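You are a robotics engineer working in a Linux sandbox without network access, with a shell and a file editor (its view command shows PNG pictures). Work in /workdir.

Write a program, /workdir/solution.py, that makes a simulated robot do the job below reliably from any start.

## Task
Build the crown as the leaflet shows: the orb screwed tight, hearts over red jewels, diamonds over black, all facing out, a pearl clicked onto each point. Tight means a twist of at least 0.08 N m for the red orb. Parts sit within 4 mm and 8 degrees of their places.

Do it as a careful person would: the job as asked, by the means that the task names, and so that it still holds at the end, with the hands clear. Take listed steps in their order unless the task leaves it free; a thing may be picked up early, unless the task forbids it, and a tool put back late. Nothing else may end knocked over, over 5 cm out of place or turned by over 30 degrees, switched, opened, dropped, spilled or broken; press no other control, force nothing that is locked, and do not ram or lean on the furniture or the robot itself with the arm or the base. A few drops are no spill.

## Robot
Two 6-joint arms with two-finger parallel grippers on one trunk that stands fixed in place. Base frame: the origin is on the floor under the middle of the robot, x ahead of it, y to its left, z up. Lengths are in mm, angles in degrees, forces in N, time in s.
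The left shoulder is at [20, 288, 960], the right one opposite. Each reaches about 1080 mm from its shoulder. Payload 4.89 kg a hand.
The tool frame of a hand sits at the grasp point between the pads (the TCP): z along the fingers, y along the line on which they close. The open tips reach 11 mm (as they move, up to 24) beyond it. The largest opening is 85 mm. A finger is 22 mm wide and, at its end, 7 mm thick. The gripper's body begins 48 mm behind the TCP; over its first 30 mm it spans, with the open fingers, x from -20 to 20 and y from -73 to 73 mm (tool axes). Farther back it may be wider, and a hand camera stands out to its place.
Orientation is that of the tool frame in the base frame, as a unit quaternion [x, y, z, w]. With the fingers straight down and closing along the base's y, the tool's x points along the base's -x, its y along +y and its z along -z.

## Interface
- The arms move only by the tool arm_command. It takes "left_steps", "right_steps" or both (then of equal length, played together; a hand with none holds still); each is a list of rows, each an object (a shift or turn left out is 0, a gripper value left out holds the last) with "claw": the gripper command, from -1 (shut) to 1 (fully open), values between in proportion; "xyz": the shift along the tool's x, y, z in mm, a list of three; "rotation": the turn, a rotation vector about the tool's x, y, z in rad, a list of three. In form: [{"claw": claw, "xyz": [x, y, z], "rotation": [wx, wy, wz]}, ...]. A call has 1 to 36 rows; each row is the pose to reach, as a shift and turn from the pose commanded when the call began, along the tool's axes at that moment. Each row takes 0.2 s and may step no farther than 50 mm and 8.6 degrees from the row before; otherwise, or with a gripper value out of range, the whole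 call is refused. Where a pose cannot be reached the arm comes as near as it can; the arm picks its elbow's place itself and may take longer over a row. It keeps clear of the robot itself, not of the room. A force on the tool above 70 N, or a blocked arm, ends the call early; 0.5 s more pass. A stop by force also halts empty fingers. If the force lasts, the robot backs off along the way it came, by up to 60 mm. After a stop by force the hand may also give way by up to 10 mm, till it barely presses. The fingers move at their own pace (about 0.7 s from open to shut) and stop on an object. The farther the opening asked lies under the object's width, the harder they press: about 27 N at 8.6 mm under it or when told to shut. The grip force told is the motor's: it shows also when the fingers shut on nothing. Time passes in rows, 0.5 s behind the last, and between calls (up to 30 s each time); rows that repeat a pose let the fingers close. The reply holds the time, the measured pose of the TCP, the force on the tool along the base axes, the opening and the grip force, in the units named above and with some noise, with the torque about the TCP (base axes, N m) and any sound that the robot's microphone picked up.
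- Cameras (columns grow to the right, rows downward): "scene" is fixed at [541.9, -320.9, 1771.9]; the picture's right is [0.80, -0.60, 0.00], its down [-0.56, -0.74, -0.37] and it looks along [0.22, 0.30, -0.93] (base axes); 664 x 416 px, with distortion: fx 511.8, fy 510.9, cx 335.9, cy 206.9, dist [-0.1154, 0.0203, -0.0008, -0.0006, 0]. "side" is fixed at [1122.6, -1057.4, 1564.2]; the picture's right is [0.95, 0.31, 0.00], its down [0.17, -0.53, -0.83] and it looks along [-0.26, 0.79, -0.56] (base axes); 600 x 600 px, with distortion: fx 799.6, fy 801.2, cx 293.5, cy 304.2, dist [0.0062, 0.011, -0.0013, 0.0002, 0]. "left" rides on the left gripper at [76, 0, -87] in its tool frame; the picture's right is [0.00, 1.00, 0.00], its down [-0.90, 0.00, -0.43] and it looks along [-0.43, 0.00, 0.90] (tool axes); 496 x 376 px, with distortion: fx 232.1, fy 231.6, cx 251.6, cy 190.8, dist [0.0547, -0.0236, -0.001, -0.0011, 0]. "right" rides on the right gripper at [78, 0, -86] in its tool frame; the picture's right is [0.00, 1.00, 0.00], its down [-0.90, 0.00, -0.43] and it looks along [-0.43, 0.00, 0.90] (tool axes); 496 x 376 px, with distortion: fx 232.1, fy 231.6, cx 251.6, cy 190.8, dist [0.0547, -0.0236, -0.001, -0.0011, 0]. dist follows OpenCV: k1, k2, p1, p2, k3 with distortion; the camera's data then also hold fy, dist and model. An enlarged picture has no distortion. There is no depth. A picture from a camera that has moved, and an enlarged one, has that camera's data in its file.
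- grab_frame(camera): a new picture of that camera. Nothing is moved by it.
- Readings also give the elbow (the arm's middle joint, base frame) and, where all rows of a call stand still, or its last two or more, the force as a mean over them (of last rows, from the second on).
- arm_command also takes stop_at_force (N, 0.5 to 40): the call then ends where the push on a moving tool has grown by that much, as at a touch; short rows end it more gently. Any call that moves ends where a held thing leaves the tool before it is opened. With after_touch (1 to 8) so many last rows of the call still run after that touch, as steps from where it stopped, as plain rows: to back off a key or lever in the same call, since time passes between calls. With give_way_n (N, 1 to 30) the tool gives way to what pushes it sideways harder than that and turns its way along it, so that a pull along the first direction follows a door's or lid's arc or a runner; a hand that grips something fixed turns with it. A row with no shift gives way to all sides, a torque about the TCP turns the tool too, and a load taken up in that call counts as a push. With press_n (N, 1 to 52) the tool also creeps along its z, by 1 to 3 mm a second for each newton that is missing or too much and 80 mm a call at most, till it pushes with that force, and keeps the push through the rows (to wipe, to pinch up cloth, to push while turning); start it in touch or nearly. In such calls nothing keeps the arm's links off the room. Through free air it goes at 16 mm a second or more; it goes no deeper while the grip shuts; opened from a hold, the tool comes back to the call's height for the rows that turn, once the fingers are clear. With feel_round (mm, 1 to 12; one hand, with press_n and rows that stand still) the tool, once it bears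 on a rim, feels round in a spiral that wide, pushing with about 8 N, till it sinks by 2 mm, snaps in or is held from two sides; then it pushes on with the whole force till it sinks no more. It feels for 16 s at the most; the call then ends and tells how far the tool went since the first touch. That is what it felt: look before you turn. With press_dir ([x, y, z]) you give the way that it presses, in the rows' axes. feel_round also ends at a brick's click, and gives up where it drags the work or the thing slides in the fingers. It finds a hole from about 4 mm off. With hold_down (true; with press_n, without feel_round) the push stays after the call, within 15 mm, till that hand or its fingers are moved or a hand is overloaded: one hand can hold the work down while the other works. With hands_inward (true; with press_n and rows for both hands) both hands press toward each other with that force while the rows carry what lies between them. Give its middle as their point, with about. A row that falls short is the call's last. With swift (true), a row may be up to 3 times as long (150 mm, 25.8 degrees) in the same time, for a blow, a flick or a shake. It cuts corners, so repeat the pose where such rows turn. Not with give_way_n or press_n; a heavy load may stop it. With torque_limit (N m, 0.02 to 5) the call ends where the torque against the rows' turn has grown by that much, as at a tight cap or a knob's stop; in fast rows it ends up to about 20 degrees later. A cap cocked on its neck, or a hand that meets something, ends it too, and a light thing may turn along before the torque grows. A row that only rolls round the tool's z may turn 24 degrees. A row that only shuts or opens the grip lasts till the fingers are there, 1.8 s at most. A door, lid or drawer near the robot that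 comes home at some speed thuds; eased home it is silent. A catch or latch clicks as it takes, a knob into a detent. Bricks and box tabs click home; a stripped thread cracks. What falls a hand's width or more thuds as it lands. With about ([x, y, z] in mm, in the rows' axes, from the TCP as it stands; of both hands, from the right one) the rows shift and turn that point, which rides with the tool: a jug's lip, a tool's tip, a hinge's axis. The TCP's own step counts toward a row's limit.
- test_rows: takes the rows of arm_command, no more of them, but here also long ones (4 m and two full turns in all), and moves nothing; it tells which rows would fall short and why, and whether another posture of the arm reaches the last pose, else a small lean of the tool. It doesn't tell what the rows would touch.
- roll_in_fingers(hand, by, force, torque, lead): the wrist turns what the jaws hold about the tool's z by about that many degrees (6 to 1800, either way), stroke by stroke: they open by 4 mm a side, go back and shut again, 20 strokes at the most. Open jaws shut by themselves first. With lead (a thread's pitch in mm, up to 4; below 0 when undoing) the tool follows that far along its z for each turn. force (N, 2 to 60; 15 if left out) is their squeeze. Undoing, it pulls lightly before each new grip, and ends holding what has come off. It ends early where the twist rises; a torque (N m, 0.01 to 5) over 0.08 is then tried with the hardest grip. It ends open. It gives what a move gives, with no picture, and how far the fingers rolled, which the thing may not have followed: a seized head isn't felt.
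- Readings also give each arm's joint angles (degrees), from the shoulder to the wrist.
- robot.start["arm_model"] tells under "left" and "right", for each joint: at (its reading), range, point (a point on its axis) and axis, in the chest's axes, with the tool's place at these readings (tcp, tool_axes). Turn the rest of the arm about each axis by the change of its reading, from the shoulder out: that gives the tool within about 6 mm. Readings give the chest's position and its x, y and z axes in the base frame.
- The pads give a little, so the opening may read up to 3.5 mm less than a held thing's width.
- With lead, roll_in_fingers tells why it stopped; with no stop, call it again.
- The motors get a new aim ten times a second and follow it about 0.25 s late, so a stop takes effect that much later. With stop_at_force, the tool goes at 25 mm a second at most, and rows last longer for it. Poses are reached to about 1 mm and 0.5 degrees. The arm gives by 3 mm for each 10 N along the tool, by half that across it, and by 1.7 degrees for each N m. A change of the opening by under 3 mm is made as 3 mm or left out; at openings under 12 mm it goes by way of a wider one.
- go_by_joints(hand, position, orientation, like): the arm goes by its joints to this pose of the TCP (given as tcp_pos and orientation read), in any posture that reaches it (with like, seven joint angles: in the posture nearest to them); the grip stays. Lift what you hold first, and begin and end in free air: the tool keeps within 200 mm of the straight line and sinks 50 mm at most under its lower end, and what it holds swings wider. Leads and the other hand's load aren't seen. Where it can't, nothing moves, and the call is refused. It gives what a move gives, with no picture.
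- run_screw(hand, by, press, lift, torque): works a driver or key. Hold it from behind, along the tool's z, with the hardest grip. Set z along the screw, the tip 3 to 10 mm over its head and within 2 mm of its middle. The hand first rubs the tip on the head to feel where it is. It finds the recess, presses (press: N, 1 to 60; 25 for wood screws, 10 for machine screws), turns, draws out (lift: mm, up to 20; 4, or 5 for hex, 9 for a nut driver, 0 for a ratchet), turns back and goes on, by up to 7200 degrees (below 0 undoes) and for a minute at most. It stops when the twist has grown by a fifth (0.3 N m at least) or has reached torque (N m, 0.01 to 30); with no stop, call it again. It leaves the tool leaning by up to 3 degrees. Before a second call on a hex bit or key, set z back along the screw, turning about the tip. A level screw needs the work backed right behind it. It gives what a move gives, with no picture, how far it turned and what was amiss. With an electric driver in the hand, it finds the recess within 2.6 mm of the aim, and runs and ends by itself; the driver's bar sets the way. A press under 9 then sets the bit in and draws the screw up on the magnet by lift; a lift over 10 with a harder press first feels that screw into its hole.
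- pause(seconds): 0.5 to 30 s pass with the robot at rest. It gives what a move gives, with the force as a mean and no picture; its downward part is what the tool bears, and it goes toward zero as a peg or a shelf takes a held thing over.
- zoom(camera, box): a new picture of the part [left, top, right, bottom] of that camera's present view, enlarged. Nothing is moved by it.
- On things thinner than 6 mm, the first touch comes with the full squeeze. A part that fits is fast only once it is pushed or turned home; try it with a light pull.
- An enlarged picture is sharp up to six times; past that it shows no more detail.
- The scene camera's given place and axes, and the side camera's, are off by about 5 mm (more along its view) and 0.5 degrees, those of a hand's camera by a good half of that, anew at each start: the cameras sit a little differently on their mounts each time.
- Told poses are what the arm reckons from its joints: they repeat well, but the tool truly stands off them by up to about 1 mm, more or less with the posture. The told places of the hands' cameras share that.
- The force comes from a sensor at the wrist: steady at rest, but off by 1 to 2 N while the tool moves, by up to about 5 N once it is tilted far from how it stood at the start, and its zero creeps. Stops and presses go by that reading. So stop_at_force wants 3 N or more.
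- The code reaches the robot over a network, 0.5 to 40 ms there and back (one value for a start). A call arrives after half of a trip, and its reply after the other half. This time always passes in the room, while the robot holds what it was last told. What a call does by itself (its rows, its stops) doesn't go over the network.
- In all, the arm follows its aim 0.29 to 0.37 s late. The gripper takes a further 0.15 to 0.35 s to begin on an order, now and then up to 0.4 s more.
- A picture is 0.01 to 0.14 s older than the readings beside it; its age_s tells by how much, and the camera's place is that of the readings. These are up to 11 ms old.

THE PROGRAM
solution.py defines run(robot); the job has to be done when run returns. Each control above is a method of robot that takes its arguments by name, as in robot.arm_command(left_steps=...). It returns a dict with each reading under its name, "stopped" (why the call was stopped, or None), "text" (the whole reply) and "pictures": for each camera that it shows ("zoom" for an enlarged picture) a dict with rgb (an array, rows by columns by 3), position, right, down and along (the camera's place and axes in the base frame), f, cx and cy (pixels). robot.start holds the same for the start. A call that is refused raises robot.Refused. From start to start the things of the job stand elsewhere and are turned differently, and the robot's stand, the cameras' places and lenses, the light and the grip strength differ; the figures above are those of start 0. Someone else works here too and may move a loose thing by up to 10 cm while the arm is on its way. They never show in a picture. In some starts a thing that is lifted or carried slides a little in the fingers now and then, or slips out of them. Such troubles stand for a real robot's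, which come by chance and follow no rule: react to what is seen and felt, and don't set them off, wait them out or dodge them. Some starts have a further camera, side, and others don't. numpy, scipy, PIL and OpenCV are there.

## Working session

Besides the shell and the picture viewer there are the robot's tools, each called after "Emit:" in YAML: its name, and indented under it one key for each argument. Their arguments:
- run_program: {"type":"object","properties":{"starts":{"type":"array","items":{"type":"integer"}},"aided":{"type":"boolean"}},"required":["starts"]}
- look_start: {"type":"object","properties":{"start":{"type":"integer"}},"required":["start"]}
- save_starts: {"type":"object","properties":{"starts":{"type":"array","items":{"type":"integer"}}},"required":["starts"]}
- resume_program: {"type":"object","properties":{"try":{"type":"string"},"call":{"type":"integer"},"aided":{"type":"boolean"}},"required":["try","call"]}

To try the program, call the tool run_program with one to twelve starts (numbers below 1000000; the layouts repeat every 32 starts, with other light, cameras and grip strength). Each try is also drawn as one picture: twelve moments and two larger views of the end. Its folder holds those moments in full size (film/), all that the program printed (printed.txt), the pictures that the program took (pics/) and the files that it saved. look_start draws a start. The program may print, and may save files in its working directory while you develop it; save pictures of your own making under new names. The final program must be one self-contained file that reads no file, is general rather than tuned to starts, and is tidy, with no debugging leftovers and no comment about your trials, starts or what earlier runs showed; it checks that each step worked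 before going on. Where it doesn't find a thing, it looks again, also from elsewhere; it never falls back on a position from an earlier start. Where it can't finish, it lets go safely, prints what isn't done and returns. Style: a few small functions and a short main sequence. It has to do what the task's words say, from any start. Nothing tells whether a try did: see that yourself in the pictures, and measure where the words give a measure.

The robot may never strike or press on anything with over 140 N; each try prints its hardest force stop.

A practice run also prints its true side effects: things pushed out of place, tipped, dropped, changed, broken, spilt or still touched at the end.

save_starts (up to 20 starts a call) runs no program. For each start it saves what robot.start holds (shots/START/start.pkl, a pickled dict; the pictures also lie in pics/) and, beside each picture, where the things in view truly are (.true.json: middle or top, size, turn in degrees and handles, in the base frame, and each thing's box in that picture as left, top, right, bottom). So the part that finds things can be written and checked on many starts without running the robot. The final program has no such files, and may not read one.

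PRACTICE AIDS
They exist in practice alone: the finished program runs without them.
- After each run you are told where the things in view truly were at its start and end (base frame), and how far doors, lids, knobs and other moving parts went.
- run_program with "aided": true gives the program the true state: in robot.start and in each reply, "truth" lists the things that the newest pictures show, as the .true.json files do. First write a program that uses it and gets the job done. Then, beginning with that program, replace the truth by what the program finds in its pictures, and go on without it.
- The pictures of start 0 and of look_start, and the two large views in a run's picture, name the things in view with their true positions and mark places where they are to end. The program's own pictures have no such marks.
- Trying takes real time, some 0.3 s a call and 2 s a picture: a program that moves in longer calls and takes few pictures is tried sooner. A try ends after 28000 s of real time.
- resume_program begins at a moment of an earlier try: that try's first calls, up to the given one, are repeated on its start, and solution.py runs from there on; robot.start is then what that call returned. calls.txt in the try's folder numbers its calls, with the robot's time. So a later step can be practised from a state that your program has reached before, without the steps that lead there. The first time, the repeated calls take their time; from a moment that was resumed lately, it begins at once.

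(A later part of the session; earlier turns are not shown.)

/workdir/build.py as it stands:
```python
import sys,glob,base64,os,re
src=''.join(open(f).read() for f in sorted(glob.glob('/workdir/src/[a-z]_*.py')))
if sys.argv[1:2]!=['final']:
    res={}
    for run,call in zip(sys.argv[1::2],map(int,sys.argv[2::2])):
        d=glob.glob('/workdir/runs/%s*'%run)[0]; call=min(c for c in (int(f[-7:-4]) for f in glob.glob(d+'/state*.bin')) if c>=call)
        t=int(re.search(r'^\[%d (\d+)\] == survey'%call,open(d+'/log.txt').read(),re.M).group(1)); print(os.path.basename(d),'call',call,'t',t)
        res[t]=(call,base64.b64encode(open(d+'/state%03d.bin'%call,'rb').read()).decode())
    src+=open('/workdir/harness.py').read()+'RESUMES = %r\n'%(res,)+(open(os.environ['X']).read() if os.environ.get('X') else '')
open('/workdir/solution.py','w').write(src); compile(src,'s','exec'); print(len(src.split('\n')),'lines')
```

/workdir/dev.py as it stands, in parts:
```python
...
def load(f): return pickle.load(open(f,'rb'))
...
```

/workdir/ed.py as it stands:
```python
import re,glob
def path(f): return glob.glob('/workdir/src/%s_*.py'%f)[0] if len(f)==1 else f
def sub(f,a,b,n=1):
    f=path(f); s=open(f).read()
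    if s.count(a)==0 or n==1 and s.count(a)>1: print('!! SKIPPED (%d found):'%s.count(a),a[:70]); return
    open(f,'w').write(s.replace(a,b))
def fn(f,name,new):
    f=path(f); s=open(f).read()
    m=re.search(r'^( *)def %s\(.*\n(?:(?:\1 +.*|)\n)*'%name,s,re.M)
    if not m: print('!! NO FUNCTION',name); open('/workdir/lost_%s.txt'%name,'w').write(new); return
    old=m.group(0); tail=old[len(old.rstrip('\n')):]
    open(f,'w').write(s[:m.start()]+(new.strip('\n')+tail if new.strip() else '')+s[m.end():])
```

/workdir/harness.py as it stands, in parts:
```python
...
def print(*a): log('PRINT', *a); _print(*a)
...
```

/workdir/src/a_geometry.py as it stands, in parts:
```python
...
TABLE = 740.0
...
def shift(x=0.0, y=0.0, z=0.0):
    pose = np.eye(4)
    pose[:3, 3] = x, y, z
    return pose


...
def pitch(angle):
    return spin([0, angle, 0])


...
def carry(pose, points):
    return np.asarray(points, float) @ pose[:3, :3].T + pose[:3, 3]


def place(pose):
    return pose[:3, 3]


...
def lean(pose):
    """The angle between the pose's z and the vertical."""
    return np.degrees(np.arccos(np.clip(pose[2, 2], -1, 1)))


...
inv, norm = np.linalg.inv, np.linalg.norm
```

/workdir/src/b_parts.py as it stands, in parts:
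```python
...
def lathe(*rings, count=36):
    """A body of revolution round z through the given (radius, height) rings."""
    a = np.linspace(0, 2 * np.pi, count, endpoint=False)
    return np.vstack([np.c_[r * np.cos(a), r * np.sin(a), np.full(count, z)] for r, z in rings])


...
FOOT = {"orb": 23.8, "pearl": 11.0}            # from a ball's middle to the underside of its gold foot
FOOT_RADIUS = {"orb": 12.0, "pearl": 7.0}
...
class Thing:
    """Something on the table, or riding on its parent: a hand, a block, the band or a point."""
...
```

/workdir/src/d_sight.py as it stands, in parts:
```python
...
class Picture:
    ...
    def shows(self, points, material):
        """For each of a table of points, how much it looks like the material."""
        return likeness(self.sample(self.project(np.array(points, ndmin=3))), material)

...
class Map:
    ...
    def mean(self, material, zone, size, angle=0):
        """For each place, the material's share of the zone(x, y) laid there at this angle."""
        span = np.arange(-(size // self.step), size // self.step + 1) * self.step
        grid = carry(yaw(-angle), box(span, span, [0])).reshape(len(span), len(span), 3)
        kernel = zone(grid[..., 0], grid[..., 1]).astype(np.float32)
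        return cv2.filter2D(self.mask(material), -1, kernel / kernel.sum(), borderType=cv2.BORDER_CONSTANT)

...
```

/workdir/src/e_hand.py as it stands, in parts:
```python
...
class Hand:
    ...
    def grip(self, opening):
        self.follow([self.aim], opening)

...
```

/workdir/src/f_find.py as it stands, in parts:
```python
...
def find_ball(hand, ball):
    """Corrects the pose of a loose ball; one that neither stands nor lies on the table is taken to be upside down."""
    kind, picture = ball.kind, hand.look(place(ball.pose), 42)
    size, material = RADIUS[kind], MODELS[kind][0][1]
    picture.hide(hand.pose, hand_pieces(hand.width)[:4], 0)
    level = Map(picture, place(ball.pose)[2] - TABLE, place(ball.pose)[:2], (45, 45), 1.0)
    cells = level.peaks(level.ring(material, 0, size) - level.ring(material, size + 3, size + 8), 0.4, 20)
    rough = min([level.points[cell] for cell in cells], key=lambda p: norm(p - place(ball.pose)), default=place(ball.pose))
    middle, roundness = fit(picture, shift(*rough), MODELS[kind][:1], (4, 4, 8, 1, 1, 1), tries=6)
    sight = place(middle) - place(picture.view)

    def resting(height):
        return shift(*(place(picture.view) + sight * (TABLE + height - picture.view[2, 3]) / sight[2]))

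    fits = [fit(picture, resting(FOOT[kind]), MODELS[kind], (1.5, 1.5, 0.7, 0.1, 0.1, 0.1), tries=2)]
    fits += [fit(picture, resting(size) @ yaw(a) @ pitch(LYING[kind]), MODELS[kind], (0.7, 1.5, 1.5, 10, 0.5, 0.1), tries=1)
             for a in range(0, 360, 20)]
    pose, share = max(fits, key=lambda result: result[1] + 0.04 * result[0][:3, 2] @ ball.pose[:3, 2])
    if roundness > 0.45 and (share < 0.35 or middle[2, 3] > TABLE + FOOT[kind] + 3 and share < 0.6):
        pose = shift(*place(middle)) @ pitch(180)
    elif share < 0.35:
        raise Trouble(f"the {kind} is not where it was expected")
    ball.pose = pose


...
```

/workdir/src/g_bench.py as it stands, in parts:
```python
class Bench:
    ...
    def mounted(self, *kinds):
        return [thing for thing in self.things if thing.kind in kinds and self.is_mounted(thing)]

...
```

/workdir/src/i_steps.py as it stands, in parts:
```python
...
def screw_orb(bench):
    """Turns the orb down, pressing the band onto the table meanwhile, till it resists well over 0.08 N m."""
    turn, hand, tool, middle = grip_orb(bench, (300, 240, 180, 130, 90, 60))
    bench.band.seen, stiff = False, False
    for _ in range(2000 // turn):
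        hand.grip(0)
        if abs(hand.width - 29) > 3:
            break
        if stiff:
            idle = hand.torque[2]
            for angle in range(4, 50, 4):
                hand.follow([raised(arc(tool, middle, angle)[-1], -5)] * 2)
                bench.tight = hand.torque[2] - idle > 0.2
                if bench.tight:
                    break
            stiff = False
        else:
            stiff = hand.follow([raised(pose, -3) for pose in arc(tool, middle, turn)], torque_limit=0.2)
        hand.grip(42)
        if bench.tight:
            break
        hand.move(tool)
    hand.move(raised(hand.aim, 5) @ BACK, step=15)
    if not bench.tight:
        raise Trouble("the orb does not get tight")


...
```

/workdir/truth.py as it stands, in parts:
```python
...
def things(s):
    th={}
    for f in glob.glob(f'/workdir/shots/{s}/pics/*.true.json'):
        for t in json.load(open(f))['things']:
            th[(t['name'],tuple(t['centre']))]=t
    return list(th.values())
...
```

View /workdir/v/a.png

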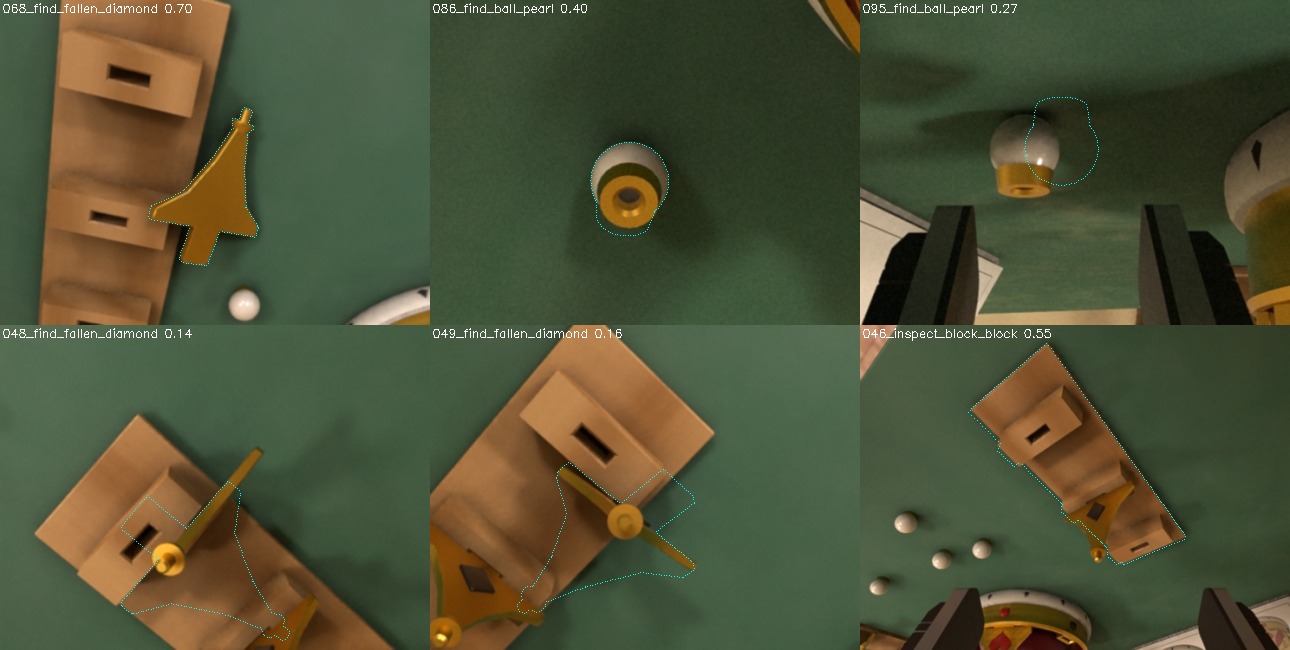

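```bash
cd /workdir; export OMP_NUM_THREADS=1; grep -n "FOOT_RADIUS" src/*.py; python3 - <<'E'
from ed import *
sub('f','''    if roundness > 0.45 and (share < 0.35 or middle[2, 3] > TABLE + FOOT[kind] + 3 and share < 0.6):
        pose = shift(*place(middle)) @ pitch(180)
''','''    upturned = resting(size) @ pitch(180)
    if picture.shows(carry(upturned, lathe((0.8 * FOOT_RADIUS[kind], -FOOT[kind]))), "gold").mean() > 0.7 > share:
        pose = upturned
    elif roundness > 0.45 and (share < 0.35 or middle[2, 3] > TABLE + FOOT[kind] + 3 and share < 0.6):
        pose = shift(*place(middle)) @ pitch(180)
''')
sub('i','''        if abs(hand.width - 29) > 3:
            break
''','''        if abs(hand.width - 29) > 3:
            bench.things.remove(*bench.mounted("orb"))
            hand.grip(42)
            break
''')
E
cat > t_fb.py <<'E'
from vf import *
import re
class H:
    def __init__(s,d): s.d=d; s.pose=d['hand']; s.width=d['width']
    def look(s,*a):
        p=Picture(s.d['data']); p.view=s.d['view']; return p
fs=sorted(glob.glob('runs/02[1-9]*/fit*find_ball*.pkl')); print(len(fs)); bad=0
for f in fs[int(sys.argv[1])::2]:
    if '148' in f: continue
    d=load(f); b=Thing(d['kind'],d['pose'])
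    T=[t for t in d['truth'] if t['name']=={'pearl':'pearl','orb':'red orb'}[d['kind']]]
    if not T: continue
    t=min(T,key=lambda t:norm(t['centre']-place(d['pose'])))
    try: find_ball(H(d),b); r=(round(lean(b.pose)),(carry(b.pose,[0,0,{'orb':-4.4,'pearl':-1}[b.kind]])-t['centre']).round(1))
    except Trouble: r=None
    if r is None or abs(r[0]-t['tilt'])>15 or norm(r[1])>2.5 or r[0]>170: print(f[5:],t['tilt'],t['centre'],r,'before',round(lean(d['out'])),round(d['share'],2))
E
(python3 t_fb.py 0 > m0.txt &) ; timeout 560 python3 t_fb.py 1 > m1.txt; sleep 5; cat m0.txt m1.txt
```

```text
src/b_parts.py:44:FOOT_RADIUS = {"orb": 12.0, "pearl": 7.0}
273
021_start109/fit007_find_ball_orb.pkl 83 [638.0, 20.0, 754.0] (82, array([ 2.6, -0.7,  0.7])) before 82 0
029_start142/fit086_find_ball_pearl.pkl 180 [988.0, -213.0, 750.0] (180, array([-0.8, -1.1,  0. ])) before 79 0.4
029_start142/fit088_find_ball_pearl.pkl 180 [988.0, -213.0, 750.0] (180, array([-0.7, -0.9,  0. ])) before 79 0.39
029_start142/fit092_find_ball_pearl.pkl 180 [988.0, -213.0, 750.0] None before 0 0.11
029_start142/fit094_find_ball_pearl.pkl 180 [988.0, -213.0, 750.0] None before 0 0.17
029_start142/fit097_find_ball_pearl.pkl 0 [802.0, -84.0, 852.0] None before 0 0.12
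029_start142/fit099_find_ball_pearl.pkl 0 [802.0, -84.0, 852.0] None before 0 0.18
029_start142/fit102_find_ball_pearl.pkl 180 [988.0, -213.0, 750.0] None before 0 0.11
029_start142/fit104_find_ball_pearl.pkl 180 [988.0, -213.0, 750.0] None before 0 0.15
029_start142/fit107_find_ball_pearl.pkl 180 [988.0, -213.0, 750.0] None before 0 0.12
029_start142/fit109_find_ball_pearl.pkl 180 [988.0, -213.0, 750.0] None before 0 0.15
029_start142/fit112_find_ball_pearl.pkl 180 [988.0, -213.0, 750.0] None before 0 0.12
029_start142/fit114_find_ball_pearl.pkl 180 [988.0, -213.0, 750.0] None before 0 0.14
029_start142/fit117_find_ball_pearl.pkl 180 [988.0, -213.0, 750.0] None before 0 0.12
029_start142/fit119_find_ball_pearl.pkl 180 [988.0, -213.0, 750.0] None before 0 0.17
029_start142/fit122_find_ball_pearl.pkl 180 [988.0, -213.0, 750.0] None before 0 0.13
029_start142/fit124_find_ball_pearl.pkl 180 [988.0, -213.0, 750.0] None before 0 0.15
029_start142/fit127_find_ball_pearl.pkl 180 [988.0, -213.0, 750.0] None before 0 0.12
029_start142/fit129_find_ball_pearl.pkl 180 [988.0, -213.0, 750.0] None before 0 0.12
029_start142/fit132_find_ball_pearl.pkl 0 [802.0, -84.0, 852.0] None before 0 0.17
029_start142/fit134_find_ball_pearl.pkl 0 [802.0, -84.0, 852.0] None before 0 0.18
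029_start142/fit137_find_ball_pearl.pkl 180 [988.0, -213.0, 750.0] None before 0 0.18
029_start142/fit139_find_ball_pearl.pkl 180 [988.0, -213.0, 750.0] None before 0 0.12
029_start142/fit142_find_ball_pearl.pkl 180 [988.0, -213.0, 750.0] None before 0 0.15
029_start142/fit144_find_ball_pearl.pkl 180 [988.0, -213.0, 750.0] None before 0 0.16
029_start142/fit149_find_ball_pearl.pkl 0 [802.0, -84.0, 852.0] None before 0 0.16
029_start142/fit151_find_ball_pearl.pkl 0 [802.0, -84.0, 852.0] None before 0 0.18
029_start142/fit154_find_ball_pearl.pkl 180 [988.0, -213.0, 750.0] None before 0 0.11
029_start142/fit156_find_ball_pearl.pkl 180 [988.0, -213.0, 750.0] None before 0 0.17
029_start151/fit079_find_ball_pearl.pkl 105 [609.0, -7.0, 749.0] (79, array([ 0.8,  0.7, -0.4])) before 79 0.69
029_start151/fit093_find_ball_pearl.pkl 105 [609.0, -7.0, 749.0] (80, array([ 0. ,  0.8, -0.3])) before 80 0.74
273
021_start104/fit057_find_ball_pearl.pkl 0 [940.0, 388.0, 750.0] None before 0 0
029_start142/fit093_find_ball_pearl.pkl 180 [988.0, -213.0, 750.0] None before 0 0.13
029_start142/fit095_find_ball_pearl.pkl 180 [988.0, -213.0, 750.0] None before 0 0.27
029_start142/fit098_find_ball_pearl.pkl 0 [802.0, -84.0, 852.0] None before 0 0.18
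029_start142/fit100_find_ball_pearl.pkl 180 [988.0, -213.0, 750.0] None before 0 0.29
029_start142/fit103_find_ball_pearl.pkl 180 [988.0, -213.0, 750.0] None before 0 0.17
029_start142/fit105_find_ball_pearl.pkl 180 [988.0, -213.0, 750.0] None before 0 0.27
029_start142/fit108_find_ball_pearl.pkl 180 [988.0, -213.0, 750.0] None before 0 0.12
029_start142/fit110_find_ball_pearl.pkl 180 [988.0, -213.0, 750.0] None before 0 0.26
029_start142/fit113_find_ball_pearl.pkl 180 [988.0, -213.0, 750.0] None before 0 0.2
029_start142/fit115_find_ball_pearl.pkl 180 [988.0, -213.0, 750.0] None before 0 0.25
029_start142/fit118_find_ball_pearl.pkl 180 [988.0, -213.0, 750.0] None before 0 0.24
029_start142/fit120_find_ball_pearl.pkl 180 [988.0, -213.0, 750.0] None before 0 0.29
029_start142/fit123_find_ball_pearl.pkl 180 [988.0, -213.0, 750.0] None before 0 0.14
029_start142/fit125_find_ball_pearl.pkl 180 [988.0, -213.0, 750.0] None before 0 0.27
029_start142/fit128_find_ball_pearl.pkl 180 [988.0, -213.0, 750.0] None before 0 0.25
029_start142/fit130_find_ball_pearl.pkl 180 [988.0, -213.0, 750.0] None before 0 0.28
029_start142/fit133_find_ball_pearl.pkl 0 [802.0, -84.0, 852.0] None before 0 0.14
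029_start142/fit135_find_ball_pearl.pkl 180 [988.0, -213.0, 750.0] None before 0 0.29
029_start142/fit138_find_ball_pearl.pkl 180 [988.0, -213.0, 750.0] None before 0 0.22
029_start142/fit140_find_ball_pearl.pkl 180 [988.0, -213.0, 750.0] None before 0 0.27
029_start142/fit143_find_ball_pearl.pkl 180 [988.0, -213.0, 750.0] None before 0 0.13
029_start142/fit145_find_ball_pearl.pkl 180 [988.0, -213.0, 750.0] None before 0 0.27
029_start142/fit150_find_ball_pearl.pkl 0 [802.0, -84.0, 852.0] None before 0 0.16
029_start142/fit152_find_ball_pearl.pkl 180 [988.0, -213.0, 750.0] None before 0 0.24
029_start142/fit155_find_ball_pearl.pkl 180 [988.0, -213.0, 750.0] None before 0 0.22
029_start142/fit157_find_ball_pearl.pkl 180 [988.0, -213.0, 750.0] (180, array([-0.8, -1.5,  0. ])) before 0 0.27
029_start151/fit094_find_ball_pearl.pkl 105 [609.0, -7.0, 749.0] (80, array([ 0. ,  0.9, -0.3])) before 80 0.73
```

```bash
cd /workdir; python3 build.py
```

```text
1679 lines
```

Emit:
run_program:
  starts: [161,162,164,167,171,172,173,176,177,180,181,190]
  aided: true

```text
start 161: the program ran to its end; ended at 914 s after 389 calls; force stops 0; side effects: none; picture: runs/030_start161/film.png
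truly, at the start (base frame, mm): crown band middle [796.0, -54.0, 776.0], turned 123.0 degrees; tall heart point middle [748.0, 140.0, 799.0], turned -90.0 degrees; short diamond point middle [755.0, -276.0, 788.0], turned -86.0 degrees; tall heart point middle [888.0, 140.0, 799.0], turned -90.0 degrees; short diamond point middle [818.0, 140.0, 788.0], turned -90.0 degrees; tall heart point middle [895.0, -266.0, 799.0], turned -86.0 degrees; short diamond point middle [825.0, -271.0, 788.0], turned -86.0 degrees; pearl middle [929.0, 269.0, 750.0], turned -126.0 degrees; pearl middle [727.0, -349.0, 750.0], turned -100.0 degrees; pearl middle [951.0, 78.0, 750.0], turned -118.0 degrees; pearl middle [808.0, -481.0, 750.0], turned -83.0 degrees; pearl middle [698.0, 240.0, 750.0], turned 62.0 degrees; pearl middle [863.0, -370.0, 750.0], turned 79.0 degrees; red orb middle [752.0, 218.0, 754.0], turned -178.0 degrees; slotted block middle [818.0, 140.0, 753.0], turned -90.0 degrees
truly, at the end (base frame, mm): crown band middle [797.0, -55.0, 776.0], turned 76.0 degrees; tall heart point middle [776.0, 19.0, 818.0], turned -164.0 degrees; short diamond point middle [850.0, 0.0, 807.0], turned 136.0 degrees; tall heart point middle [744.0, -110.0, 818.0], turned -44.0 degrees; short diamond point middle [818.0, -128.0, 807.0], turned 16.0 degrees; tall heart point middle [871.0, -74.0, 818.0], turned 76.0 degrees; short diamond point middle [723.0, -36.0, 807.0], turned -104.0 degrees; pearl middle [850.0, 0.0, 852.0], turned -161.0 degrees; pearl middle [818.0, -128.0, 852.0], turned -34.0 degrees; pearl middle [871.0, -74.0, 874.0], turned -131.0 degrees; pearl middle [744.0, -110.0, 874.0], turned -58.0 degrees; pearl middle [723.0, -36.0, 852.0], turned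 28.0 degrees; pearl middle [776.0, 19.0, 874.0], turned 125.0 degrees; red orb middle [797.0, -55.0, 823.0], turned 88.0 degrees
The crown is built.

start 162: the program ran to its end; ended at 928 s after 384 calls; force stops 0; side effects: none; picture: runs/030_start162/film.png
truly, at the start (base frame, mm): crown band middle [809.0, -77.0, 776.0], turned -178.0 degrees; tall heart point middle [755.0, 149.0, 799.0], turned -69.0 degrees; short diamond point middle [746.0, -244.0, 788.0], turned -91.0 degrees; tall heart point middle [886.0, 199.0, 799.0], turned -69.0 degrees; short diamond point middle [820.0, 174.0, 788.0], turned -69.0 degrees; tall heart point middle [886.0, -246.0, 799.0], turned -91.0 degrees; short diamond point middle [816.0, -245.0, 788.0], turned -91.0 degrees; pearl middle [1036.0, 9.0, 750.0], turned 51.0 degrees; pearl middle [656.0, -131.0, 750.0], turned 144.0 degrees; pearl middle [1009.0, 191.0, 750.0], turned -159.0 degrees; pearl middle [655.0, -194.0, 750.0], turned 20.0 degrees; pearl middle [809.0, 71.0, 750.0], turned 77.0 degrees; pearl middle [785.0, -310.0, 750.0], turned 34.0 degrees; red orb middle [668.0, 4.0, 754.0], turned 151.0 degrees; slotted block middle [820.0, 174.0, 753.0], turned -69.0 degrees; slotted block middle [816.0, -245.0, 753.0], turned -91.0 degrees
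truly, at the end (base frame, mm): crown band middle [810.0, -75.0, 776.0], turned -26.0 degrees; tall heart point middle [887.0, -69.0, 818.0], turned 94.0 degrees; short diamond point middle [734.0, -80.0, 807.0], turned -86.0 degrees; tall heart point middle [777.0, -143.0, 818.0], turned -26.0 degrees; short diamond point middle [844.0, -6.0, 807.0], turned 154.0 degrees; tall heart point middle [768.0, -11.0, 818.0], turned -146.0 degrees; short diamond point middle [853.0, -138.0, 807.0], turned 34.0 degrees; pearl middle [853.0, -138.0, 852.0], turned 96.0 degrees; pearl middle [734.0, -80.0, 852.0], turned 147.0 degrees; pearl middle [887.0, -69.0, 874.0], turned -176.0 degrees; pearl middle [777.0, -143.0, 874.0], turned 24.0 degrees; pearl middle [844.0, -6.0, 852.0], turned 82.0 degrees; pearl middle [768.0, -11.0, 874.0], turned 136.0 degrees; red orb middle [810.0, -75.0, 823.0], turned -16.0 degrees
The crown is built.

start 164: the program ran to its end; ended at 929 s after 391 calls; force stops 0; side effects: none; picture: runs/030_start164/film.png
truly, at the start (base frame, mm): crown band middle [857.0, -75.0, 776.0], turned 2.0 degrees; tall heart point middle [762.0, 168.0, 799.0], turned -94.0 degrees; short diamond point middle [798.0, -240.0, 788.0], turned -90.0 degrees; tall heart point middle [902.0, 158.0, 799.0], turned -94.0 degrees; short diamond point middle [832.0, 163.0, 788.0], turned -94.0 degrees; tall heart point middle [938.0, -240.0, 799.0], turned -90.0 degrees; short diamond point middle [868.0, -240.0, 788.0], turned -90.0 degrees; pearl middle [717.0, 248.0, 750.0], turned -135.0 degrees; pearl middle [984.0, -357.0, 750.0], turned -121.0 degrees; pearl middle [936.0, 233.0, 750.0], turned 16.0 degrees; pearl middle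 [968.0, -436.0, 750.0], turned 148.0 degrees; pearl middle [1073.0, 243.0, 750.0], turned -150.0 degrees; pearl middle [864.0, -337.0, 750.0], turned 110.0 degrees; red orb middle [779.0, -417.0, 754.0], turned -20.0 degrees; slotted block middle [832.0, 163.0, 753.0], turned -94.0 degrees; slotted block middle [868.0, -240.0, 753.0], turned -90.0 degrees
truly, at the end (base frame, mm): crown band middle [860.0, -74.0, 776.0], turned 163.0 degrees; tall heart point middle [912.0, -130.0, 818.0], turned 43.0 degrees; short diamond point middle [807.0, -18.0, 807.0], turned -137.0 degrees; tall heart point middle [882.0, -1.0, 818.0], turned 163.0 degrees; short diamond point middle [934.0, -57.0, 807.0], turned 103.0 degrees; tall heart point middle [785.0, -92.0, 818.0], turned -77.0 degrees; short diamond point middle [837.0, -147.0, 807.0], turned -17.0 degrees; pearl middle [807.0, -18.0, 852.0], turned -162.0 degrees; pearl middle [912.0, -130.0, 874.0], turned -107.0 degrees; pearl middle [882.0, -1.0, 874.0], turned -11.0 degrees; pearl middle [837.0, -147.0, 852.0], turned -177.0 degrees; pearl middle [934.0, -57.0, 852.0], turned 143.0 degrees; pearl middle [785.0, -92.0, 874.0], turned 123.0 degrees; red orb middle [860.0, -74.0, 823.0], turned -69.0 degrees
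The crown is built.

start 167: the program ran to its end; ended at 899 s after 380 calls; force stops 0; side effects: none; picture: runs/030_start167/film.png
truly, at the start (base frame, mm): crown band middle [783.0, -73.0, 776.0], turned 71.0 degrees; tall heart point middle [760.0, 98.0, 799.0], turned -91.0 degrees; short diamond point middle [743.0, -296.0, 788.0], turned -85.0 degrees; tall heart point middle [900.0, 96.0, 799.0], turned -91.0 degrees; short diamond point middle [830.0, 97.0, 788.0], turned -91.0 degrees; tall heart point middle [882.0, -283.0, 799.0], turned -85.0 degrees; short diamond point middle [812.0, -289.0, 788.0], turned -85.0 degrees; pearl middle [1009.0, 206.0, 750.0], turned 105.0 degrees; pearl middle [959.0, -320.0, 750.0], turned 122.0 degrees; pearl middle [894.0, 256.0, 750.0], turned -69.0 degrees; pearl middle [1008.0, -23.0, 750.0], turned 177.0 degrees; pearl middle [718.0, 200.0, 750.0], turned 138.0 degrees; pearl middle [877.0, -397.0, 750.0], turned -14.0 degrees; red orb middle [664.0, 206.0, 754.0], turned 29.0 degrees; slotted block middle [812.0, -289.0, 753.0], turned -85.0 degrees; slotted block middle [830.0, 97.0, 753.0], turned -91.0 degrees
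truly, at the end (base frame, mm): crown band middle [786.0, -70.0, 776.0], turned -17.0 degrees; tall heart point middle [861.0, -53.0, 818.0], turned 103.0 degrees; short diamond point middle [712.0, -88.0, 807.0], turned -77.0 degrees; tall heart point middle [764.0, -144.0, 818.0], turned -17.0 degrees; short diamond point middle [808.0, 3.0, 807.0], turned 163.0 degrees; tall heart point middle [734.0, -15.0, 818.0], turned -136.0 degrees; short diamond point middle [839.0, -126.0, 807.0], turned 43.0 degrees; pearl middle [861.0, -53.0, 874.0], turned 39.0 degrees; pearl middle [764.0, -144.0, 874.0], turned 95.0 degrees; pearl middle [712.0, -88.0, 852.0], turned -156.0 degrees; pearl middle [839.0, -126.0, 852.0], turned -147.0 degrees; pearl middle [808.0, 3.0, 852.0], turned 92.0 degrees; pearl middle [734.0, -15.0, 874.0], turned -23.0 degrees; red orb middle [786.0, -70.0, 823.0], turned 51.0 degrees
The crown is built.

start 171: the program ran to its end; ended at 809 s after 349 calls; force stops 0; side effects: none; picture: runs/030_start171/film.png
truly, at the start (base frame, mm): crown band middle [778.0, -95.0, 776.0], turned 41.0 degrees; tall heart point middle [582.0, -9.0, 799.0], turned -32.0 degrees; short diamond point middle [752.0, -371.0, 788.0], turned -56.0 degrees; tall heart point middle [656.0, 110.0, 799.0], turned -32.0 degrees; short diamond point middle [619.0, 51.0, 788.0], turned -32.0 degrees; tall heart point middle [867.0, -292.0, 799.0], turned -56.0 degrees; short diamond point middle [809.0, -332.0, 788.0], turned -56.0 degrees; pearl middle [610.0, -179.0, 750.0], turned -41.0 degrees; pearl middle [971.0, -446.0, 750.0], turned -153.0 degrees; pearl middle [622.0, 212.0, 750.0], turned -101.0 degrees; pearl middle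 [1052.0, -355.0, 750.0], turned -123.0 degrees; pearl middle [676.0, -177.0, 750.0], turned 67.0 degrees; pearl middle [979.0, -94.0, 750.0], turned 94.0 degrees; red orb middle [527.0, -100.0, 754.0], turned 178.0 degrees; slotted block middle [619.0, 51.0, 753.0], turned -32.0 degrees; leaflet middle [961.0, 119.0, 873.0], turned -47.0 degrees
truly, at the end (base frame, mm): crown band middle [779.0, -93.0, 776.0], turned 29.0 degrees; tall heart point middle [703.0, -93.0, 818.0], turned -90.0 degrees; short diamond point middle [740.0, -159.0, 807.0], turned -31.0 degrees; tall heart point middle [818.0, -27.0, 818.0], turned 149.0 degrees; short diamond point middle [741.0, -27.0, 807.0], turned -151.0 degrees; tall heart point middle [817.0, -160.0, 818.0], turned 29.0 degrees; short diamond point middle [856.0, -94.0, 807.0], turned 89.0 degrees; pearl middle [817.0, -160.0, 874.0], turned -43.0 degrees; pearl middle [703.0, -93.0, 874.0], turned -134.0 degrees; pearl middle [741.0, -27.0, 852.0], turned -122.0 degrees; pearl middle [818.0, -27.0, 874.0], turned -104.0 degrees; pearl middle [740.0, -159.0, 852.0], turned 66.0 degrees; pearl middle [856.0, -94.0, 852.0], turned 73.0 degrees; red orb middle [779.0, -93.0, 823.0], turned -142.0 degrees
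The crown is built.

start 172: the program ran to its end; ended at 840 s after 358 calls; force stops 0; side effects: none; picture: runs/030_start172/film.png
truly, at the start (base frame, mm): crown band middle [763.0, 83.0, 776.0], turned -3.0 degrees; tall heart point middle [712.0, 276.0, 799.0], turned -99.0 degrees; short diamond point middle [758.0, -102.0, 788.0], turned -94.0 degrees; tall heart point middle [850.0, 255.0, 799.0], turned -99.0 degrees; short diamond point middle [781.0, 266.0, 788.0], turned -99.0 degrees; tall heart point middle [897.0, -111.0, 799.0], turned -94.0 degrees; short diamond point middle [827.0, -106.0, 788.0], turned -94.0 degrees; pearl middle [755.0, 429.0, 750.0], turned -76.0 degrees; pearl middle [905.0, -200.0, 750.0], turned -44.0 degrees; pearl middle [956.0, 179.0, 750.0], turned 65.0 degrees; pearl middle [853.0, -336.0, 750.0], turned 84.0 degrees; pearl middle [679.0, 394.0, 750.0], turned -19.0 degrees; pearl middle [841.0, -206.0, 750.0], turned -67.0 degrees; red orb middle [932.0, 88.0, 754.0], turned 19.0 degrees; slotted block middle [827.0, -106.0, 753.0], turned -94.0 degrees; rib section middle [688.0, -421.0, 754.0], turned -82.0 degrees
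truly, at the end (base frame, mm): crown band middle [763.0, 83.0, 776.0], turned -34.0 degrees; tall heart point middle [730.0, 152.0, 818.0], turned -154.0 degrees; short diamond point middle [687.0, 89.0, 807.0], turned -94.0 degrees; tall heart point middle [840.0, 78.0, 818.0], turned 86.0 degrees; short diamond point middle [797.0, 15.0, 807.0], turned 26.0 degrees; tall heart point middle [720.0, 20.0, 818.0], turned -34.0 degrees; short diamond point middle [806.0, 147.0, 807.0], turned 146.0 degrees; pearl middle [806.0, 147.0, 852.0], turned -96.0 degrees; pearl middle [797.0, 15.0, 852.0], turned -28.0 degrees; pearl middle [840.0, 78.0, 874.0], turned 40.0 degrees; pearl middle [687.0, 89.0, 852.0], turned 120.0 degrees; pearl middle [730.0, 152.0, 874.0], turned -41.0 degrees; pearl middle [720.0, 20.0, 874.0], turned -48.0 degrees; red orb middle [763.0, 83.0, 823.0], turned 137.0 degrees
The crown is built.

start 173: the program ran to its end; ended at 1012 s after 425 calls; force stops 0; side effects: none; picture: runs/030_start173/film.png
truly, at the start (base frame, mm): crown band middle [865.0, 13.0, 776.0], turned -78.0 degrees; tall heart point middle [770.0, 181.0, 799.0], turned -75.0 degrees; short diamond point middle [683.0, -220.0, 788.0], turned -72.0 degrees; tall heart point middle [905.0, 218.0, 799.0], turned -75.0 degrees; short diamond point middle [837.0, 200.0, 788.0], turned -75.0 degrees; tall heart point middle [816.0, -177.0, 799.0], turned -72.0 degrees; short diamond point middle [749.0, -198.0, 788.0], turned -72.0 degrees; pearl middle [631.0, 200.0, 750.0], turned 5.0 degrees; pearl middle [622.0, -77.0, 750.0], turned 87.0 degrees; pearl middle [749.0, 365.0, 750.0], turned -9.0 degrees; pearl middle [945.0, -160.0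, 750.0], turned -64.0 degrees; pearl middle [719.0, -20.0, 750.0], turned 84.0 degrees; pearl middle [798.0, -304.0, 750.0], turned -90.0 degrees; red orb middle [638.0, 20.0, 754.0], turned 113.0 degrees; slotted block middle [749.0, -198.0, 753.0], turned -72.0 degrees; slotted block middle [837.0, 200.0, 753.0], turned -75.0 degrees
truly, at the end (base frame, mm): crown band middle [865.0, 10.0, 776.0], turned -120.0 degrees; tall heart point middle [799.0, 48.0, 818.0], turned -120.0 degrees; short diamond point middle [798.0, -28.0, 807.0], turned -60.0 degrees; tall heart point middle [865.0, -66.0, 818.0], turned 0.0 degrees; short diamond point middle [865.0, 87.0, 807.0], turned 180.0 degrees; tall heart point middle [931.0, 49.0, 818.0], turned 120.0 degrees; short diamond point middle [931.0, -28.0, 807.0], turned 60.0 degrees; pearl middle [799.0, 48.0, 874.0], turned -2.0 degrees; pearl middle [798.0, -28.0, 852.0], turned 98.0 degrees; pearl middle [865.0, 87.0, 852.0], turned -39.0 degrees; pearl middle [931.0, 49.0, 874.0], turned -52.0 degrees; pearl middle [931.0, -28.0, 852.0], turned 76.0 degrees; pearl middle [865.0, -66.0, 874.0], turned -60.0 degrees; red orb middle [865.0, 10.0, 823.0], turned 150.0 degrees
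The crown is built.

start 176: the program ran to its end; ended at 850 s after 361 calls; force stops 0; side effects: none; picture: runs/030_start176/film.png
truly, at the start (base frame, mm): crown band middle [848.0, -95.0, 776.0], turned 21.0 degrees; tall heart point middle [748.0, 90.0, 799.0], turned -90.0 degrees; short diamond point middle [736.0, -342.0, 788.0], turned -76.0 degrees; tall heart point middle [888.0, 90.0, 799.0], turned -90.0 degrees; short diamond point middle [818.0, 90.0, 788.0], turned -90.0 degrees; tall heart point middle [872.0, -309.0, 799.0], turned -76.0 degrees; short diamond point middle [804.0, -326.0, 788.0], turned -76.0 degrees; pearl middle [927.0, 270.0, 750.0], turned 93.0 degrees; pearl middle [673.0, -417.0, 750.0], turned -157.0 degrees; pearl middle [640.0, 150.0, 750.0], turned 58.0 degrees; pearl middle [850.0, -501.0, 750.0], turned 42.0 degrees; pearl middle [685.0, 49.0, 750.0], turned 84.0 degrees; pearl middle [918.0, -437.0, 750.0], turned 7.0 degrees; red orb middle [661.0, -135.0, 754.0], turned -126.0 degrees; slotted block middle [818.0, 90.0, 753.0], turned -90.0 degrees; rib section middle [688.0, -621.0, 754.0], turned -82.0 degrees
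truly, at the end (base frame, mm): crown band middle [851.0, -95.0, 776.0], turned 5.0 degrees; tall heart point middle [914.0, -51.0, 818.0], turned 126.0 degrees; short diamond point middle [789.0, -139.0, 807.0], turned -55.0 degrees; tall heart point middle [858.0, -171.0, 818.0], turned 5.0 degrees; short diamond point middle [844.0, -19.0, 807.0], turned -175.0 degrees; tall heart point middle [782.0, -63.0, 818.0], turned -115.0 degrees; short diamond point middle [921.0, -127.0, 807.0], turned 65.0 degrees; pearl middle [914.0, -51.0, 874.0], turned 64.0 degrees; pearl middle [789.0, -139.0, 852.0], turned -143.0 degrees; pearl middle [782.0, -63.0, 874.0], turned 36.0 degrees; pearl middle [858.0, -171.0, 874.0], turned 84.0 degrees; pearl middle [844.0, -19.0, 852.0], turned 82.0 degrees; pearl middle [921.0, -127.0, 852.0], turned 43.0 degrees; red orb middle [851.0, -95.0, 823.0], turned -164.0 degrees
Trouble: the pearl is not where it was expected
The crown is built.

start 177: the program ran to its end; ended at 977 s after 395 calls; force stops 0; side effects: none; picture: runs/030_start177/film.png
truly, at the start (base frame, mm): crown band middle [901.0, -23.0, 776.0], turned 96.0 degrees; tall heart point middle [694.0, 216.0, 799.0], turned -94.0 degrees; short diamond point middle [759.0, -246.0, 788.0], turned -83.0 degrees; tall heart point middle [834.0, 207.0, 799.0], turned -94.0 degrees; short diamond point middle [764.0, 211.0, 788.0], turned -94.0 degrees; tall heart point middle [898.0, -228.0, 799.0], turned -83.0 degrees; short diamond point middle [828.0, -237.0, 788.0], turned -83.0 degrees; pearl middle [736.0, 23.0, 750.0], turned -75.0 degrees; pearl middle [657.0, -277.0, 750.0], turned 157.0 degrees; pearl middle [752.0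, 70.0, 750.0], turned 123.0 degrees; pearl middle [907.0, -157.0, 750.0], turned 169.0 degrees; pearl middle [684.0, 46.0, 750.0], turned -21.0 degrees; pearl middle [717.0, -79.0, 750.0], turned -19.0 degrees; red orb middle [710.0, -26.0, 754.0], turned -1.0 degrees; slotted block middle [764.0, 211.0, 753.0], turned -94.0 degrees; slotted block middle [828.0, -237.0, 753.0], turned -83.0 degrees
truly, at the end (base frame, mm): crown band middle [902.0, -21.0, 776.0], turned -9.0 degrees; tall heart point middle [974.0, 6.0, 818.0], turned 111.0 degrees; short diamond point middle [831.0, -48.0, 807.0], turned -69.0 degrees; tall heart point middle [890.0, -97.0, 818.0], turned -9.0 degrees; short diamond point middle [915.0, 55.0, 807.0], turned 171.0 degrees; tall heart point middle [843.0, 28.0, 818.0], turned -129.0 degrees; short diamond point middle [962.0, -69.0, 807.0], turned 51.0 degrees; pearl middle [974.0, 6.0, 874.0], turned -73.0 degrees; pearl middle [831.0, -48.0, 852.0], turned -179.0 degrees; pearl middle [915.0, 55.0, 852.0], turned 124.0 degrees; pearl middle [962.0, -69.0, 852.0], turned 133.0 degrees; pearl middle [843.0, 28.0, 874.0], turned -21.0 degrees; pearl middle [890.0, -97.0, 874.0], turned -17.0 degrees; red orb middle [902.0, -21.0, 823.0], turned 42.0 degrees
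The crown is built.

start 180: the program ran to its end; ended at 1072 s after 432 calls; force stops 0; side effects: none; picture: runs/030_start180/film.png
truly, at the start (base frame, mm): crown band middle [838.0, -50.0, 776.0], turned 56.0 degrees; tall heart point middle [778.0, 136.0, 799.0], turned -90.0 degrees; short diamond point middle [809.0, -237.0, 788.0], turned -96.0 degrees; tall heart point middle [918.0, 135.0, 799.0], turned -90.0 degrees; short diamond point middle [848.0, 135.0, 788.0], turned -90.0 degrees; tall heart point middle [948.0, -253.0, 799.0], turned -96.0 degrees; short diamond point middle [878.0, -245.0, 788.0], turned -96.0 degrees; pearl middle [995.0, 9.0, 750.0], turned 79.0 degrees; pearl middle [704.0, -365.0, 750.0], turned 54.0 degrees; pearl middle [703.0, 198.0, 750.0], turned 69.0 degrees; pearl middle [817.0, -372.0, 750.0], turned -38.0 degrees; pearl middle [1003.0, 76.0, 750.0], turned -56.0 degrees; pearl middle [721.0, -300.0, 750.0], turned 107.0 degrees; red orb middle [701.0, -245.0, 754.0], turned -178.0 degrees; slotted block middle [848.0, 135.0, 753.0], turned -90.0 degrees; slotted block middle [878.0, -245.0, 753.0], turned -96.0 degrees
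truly, at the end (base frame, mm): crown band middle [839.0, -49.0, 776.0], turned 17.0 degrees; tall heart point middle [764.0, -31.0, 818.0], turned -103.0 degrees; short diamond point middle [913.0, -66.0, 807.0], turned 77.0 degrees; tall heart point middle [861.0, -122.0, 818.0], turned 17.0 degrees; short diamond point middle [816.0, 25.0, 807.0], turned -163.0 degrees; tall heart point middle [891.0, 7.0, 818.0], turned 137.0 degrees; short diamond point middle [786.0, -104.0, 807.0], turned -43.0 degrees; pearl middle [913.0, -66.0, 852.0], turned -30.0 degrees; pearl middle [786.0, -104.0, 852.0], turned 81.0 degrees; pearl middle [816.0, 25.0, 852.0], turned 55.0 degrees; pearl middle [861.0, -122.0, 874.0], turned -13.0 degrees; pearl middle [891.0, 7.0, 874.0], turned -68.0 degrees; pearl middle [764.0, -31.0, 874.0], turned 135.0 degrees; red orb middle [839.0, -49.0, 823.0], turned 141.0 degrees
Trouble: the diamond is not where it was expected
The crown is built.

start 181: the program ran to its end; ended at 1693 s after 597 calls; force stops 0; side effects: none; picture: runs/030_start181/film.png
truly, at the start (base frame, mm): crown band middle [808.0, 64.0, 776.0], turned 6.0 degrees; tall heart point middle [792.0, 243.0, 799.0], turned -87.0 degrees; short diamond point middle [743.0, -94.0, 788.0], turned -94.0 degrees; tall heart point middle [931.0, 251.0, 799.0], turned -87.0 degrees; short diamond point middle [862.0, 247.0, 788.0], turned -87.0 degrees; tall heart point middle [883.0, -105.0, 799.0], turned -94.0 degrees; short diamond point middle [813.0, -100.0, 788.0], turned -94.0 degrees; pearl middle [979.0, 347.0, 750.0], turned -55.0 degrees; pearl middle [985.0, -35.0, 750.0], turned -60.0 degrees; pearl middle [663.0, 229.0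, 750.0], turned -161.0 degrees; pearl middle [794.0, -270.0, 750.0], turned 92.0 degrees; pearl middle [766.0, 412.0, 750.0], turned 144.0 degrees; pearl middle [754.0, -299.0, 750.0], turned 136.0 degrees; red orb middle [854.0, -252.0, 754.0], turned -27.0 degrees; rib section middle [688.0, -421.0, 754.0], turned -82.0 degrees; belly section middle [803.0, -420.0, 754.0], turned -78.0 degrees
truly, at the end (base frame, mm): crown band middle [808.0, 64.0, 776.0], turned 6.0 degrees; tall heart point middle [792.0, 243.0, 799.0], turned -87.0 degrees; short diamond point middle [743.0, -94.0, 788.0], turned -94.0 degrees; tall heart point middle [931.0, 251.0, 799.0], turned -87.0 degrees; short diamond point middle [862.0, 247.0, 788.0], turned -87.0 degrees; tall heart point middle [883.0, -105.0, 799.0], turned -94.0 degrees; short diamond point middle [813.0, -100.0, 788.0], turned -94.0 degrees; pearl middle [979.0, 347.0, 750.0], turned -55.0 degrees; pearl middle [985.0, -35.0, 750.0], turned -60.0 degrees; pearl middle [663.0, 229.0, 750.0], turned -161.0 degrees; pearl middle [794.0, -270.0, 750.0], turned 92.0 degrees; pearl middle [766.0, 412.0, 750.0], turned 144.0 degrees; pearl middle [754.0, -299.0, 750.0], turned 136.0 degrees; red orb middle [768.0, -102.0, 765.0], turned 3.0 degrees
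Trouble: the right hand was stopped: stopped in row 9 (right hand): the held thing left the tool; the commanded pose is now the measured one
Trouble: no orb is to be seen
Trouble: no orb is to be seen
Trouble: no orb is to be seen
Trouble: no orb is to be seen
Trouble: no orb is to be seen
Trouble: no orb is to be seen
Trouble: no orb is to be seen
Trouble: no orb is to be seen
Trouble: no orb is to be seen
Trouble: no orb is to be seen
Trouble: no orb is to be seen
Trouble: no orb is to be seen
Not done: orb, screw, heart, heart, heart, diamond, diamond, diamond, pearl, pearl, pearl, pearl, pearl, pearl

start 190: the program ran to its end; ended at 1022 s after 427 calls; force stops 0; side effects: none; picture: runs/030_start190/film.png
truly, at the start (base frame, mm): crown band middle [882.0, 6.0, 776.0], turned -57.0 degrees; tall heart point middle [805.0, 212.0, 799.0], turned -76.0 degrees; short diamond point middle [667.0, -189.0, 788.0], turned -84.0 degrees; tall heart point middle [941.0, 245.0, 799.0], turned -76.0 degrees; short diamond point middle [873.0, 228.0, 788.0], turned -76.0 degrees; tall heart point middle [807.0, -175.0, 799.0], turned -84.0 degrees; short diamond point middle [737.0, -182.0, 788.0], turned -84.0 degrees; pearl middle [687.0, 156.0, 750.0], turned 125.0 degrees; pearl middle [717.0, 13.0, 750.0], turned -180.0 degrees; pearl middle [919.0, 381.0, 750.0], turned -139.0 degrees; pearl middle [773.0, -444.0, 750.0], turned 122.0 degrees; pearl middle [707.0, 276.0, 750.0], turned 149.0 degrees; pearl middle [842.0, -307.0, 750.0], turned -65.0 degrees; red orb middle [904.0, -179.0, 754.0], turned -115.0 degrees; slotted block middle [873.0, 228.0, 753.0], turned -76.0 degrees; slotted block middle [737.0, -182.0, 753.0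], turned -84.0 degrees
truly, at the end (base frame, mm): crown band middle [882.0, 5.0, 776.0], turned -129.0 degrees; tall heart point middle [953.0, 33.0, 818.0], turned 111.0 degrees; short diamond point middle [810.0, -22.0, 807.0], turned -69.0 degrees; tall heart point middle [870.0, -70.0, 818.0], turned -9.0 degrees; short diamond point middle [894.0, 81.0, 807.0], turned 171.0 degrees; tall heart point middle [822.0, 53.0, 818.0], turned -129.0 degrees; short diamond point middle [941.0, -43.0, 807.0], turned 51.0 degrees; pearl middle [810.0, -22.0, 852.0], turned 87.0 degrees; pearl middle [894.0, 81.0, 852.0], turned -179.0 degrees; pearl middle [953.0, 33.0, 874.0], turned -177.0 degrees; pearl middle [870.0, -70.0, 874.0], turned 163.0 degrees; pearl middle [822.0, 53.0, 874.0], turned 131.0 degrees; pearl middle [941.0, -43.0, 852.0], turned -24.0 degrees; red orb middle [882.0, 5.0, 823.0], turned 112.0 degrees
The crown is built.
```

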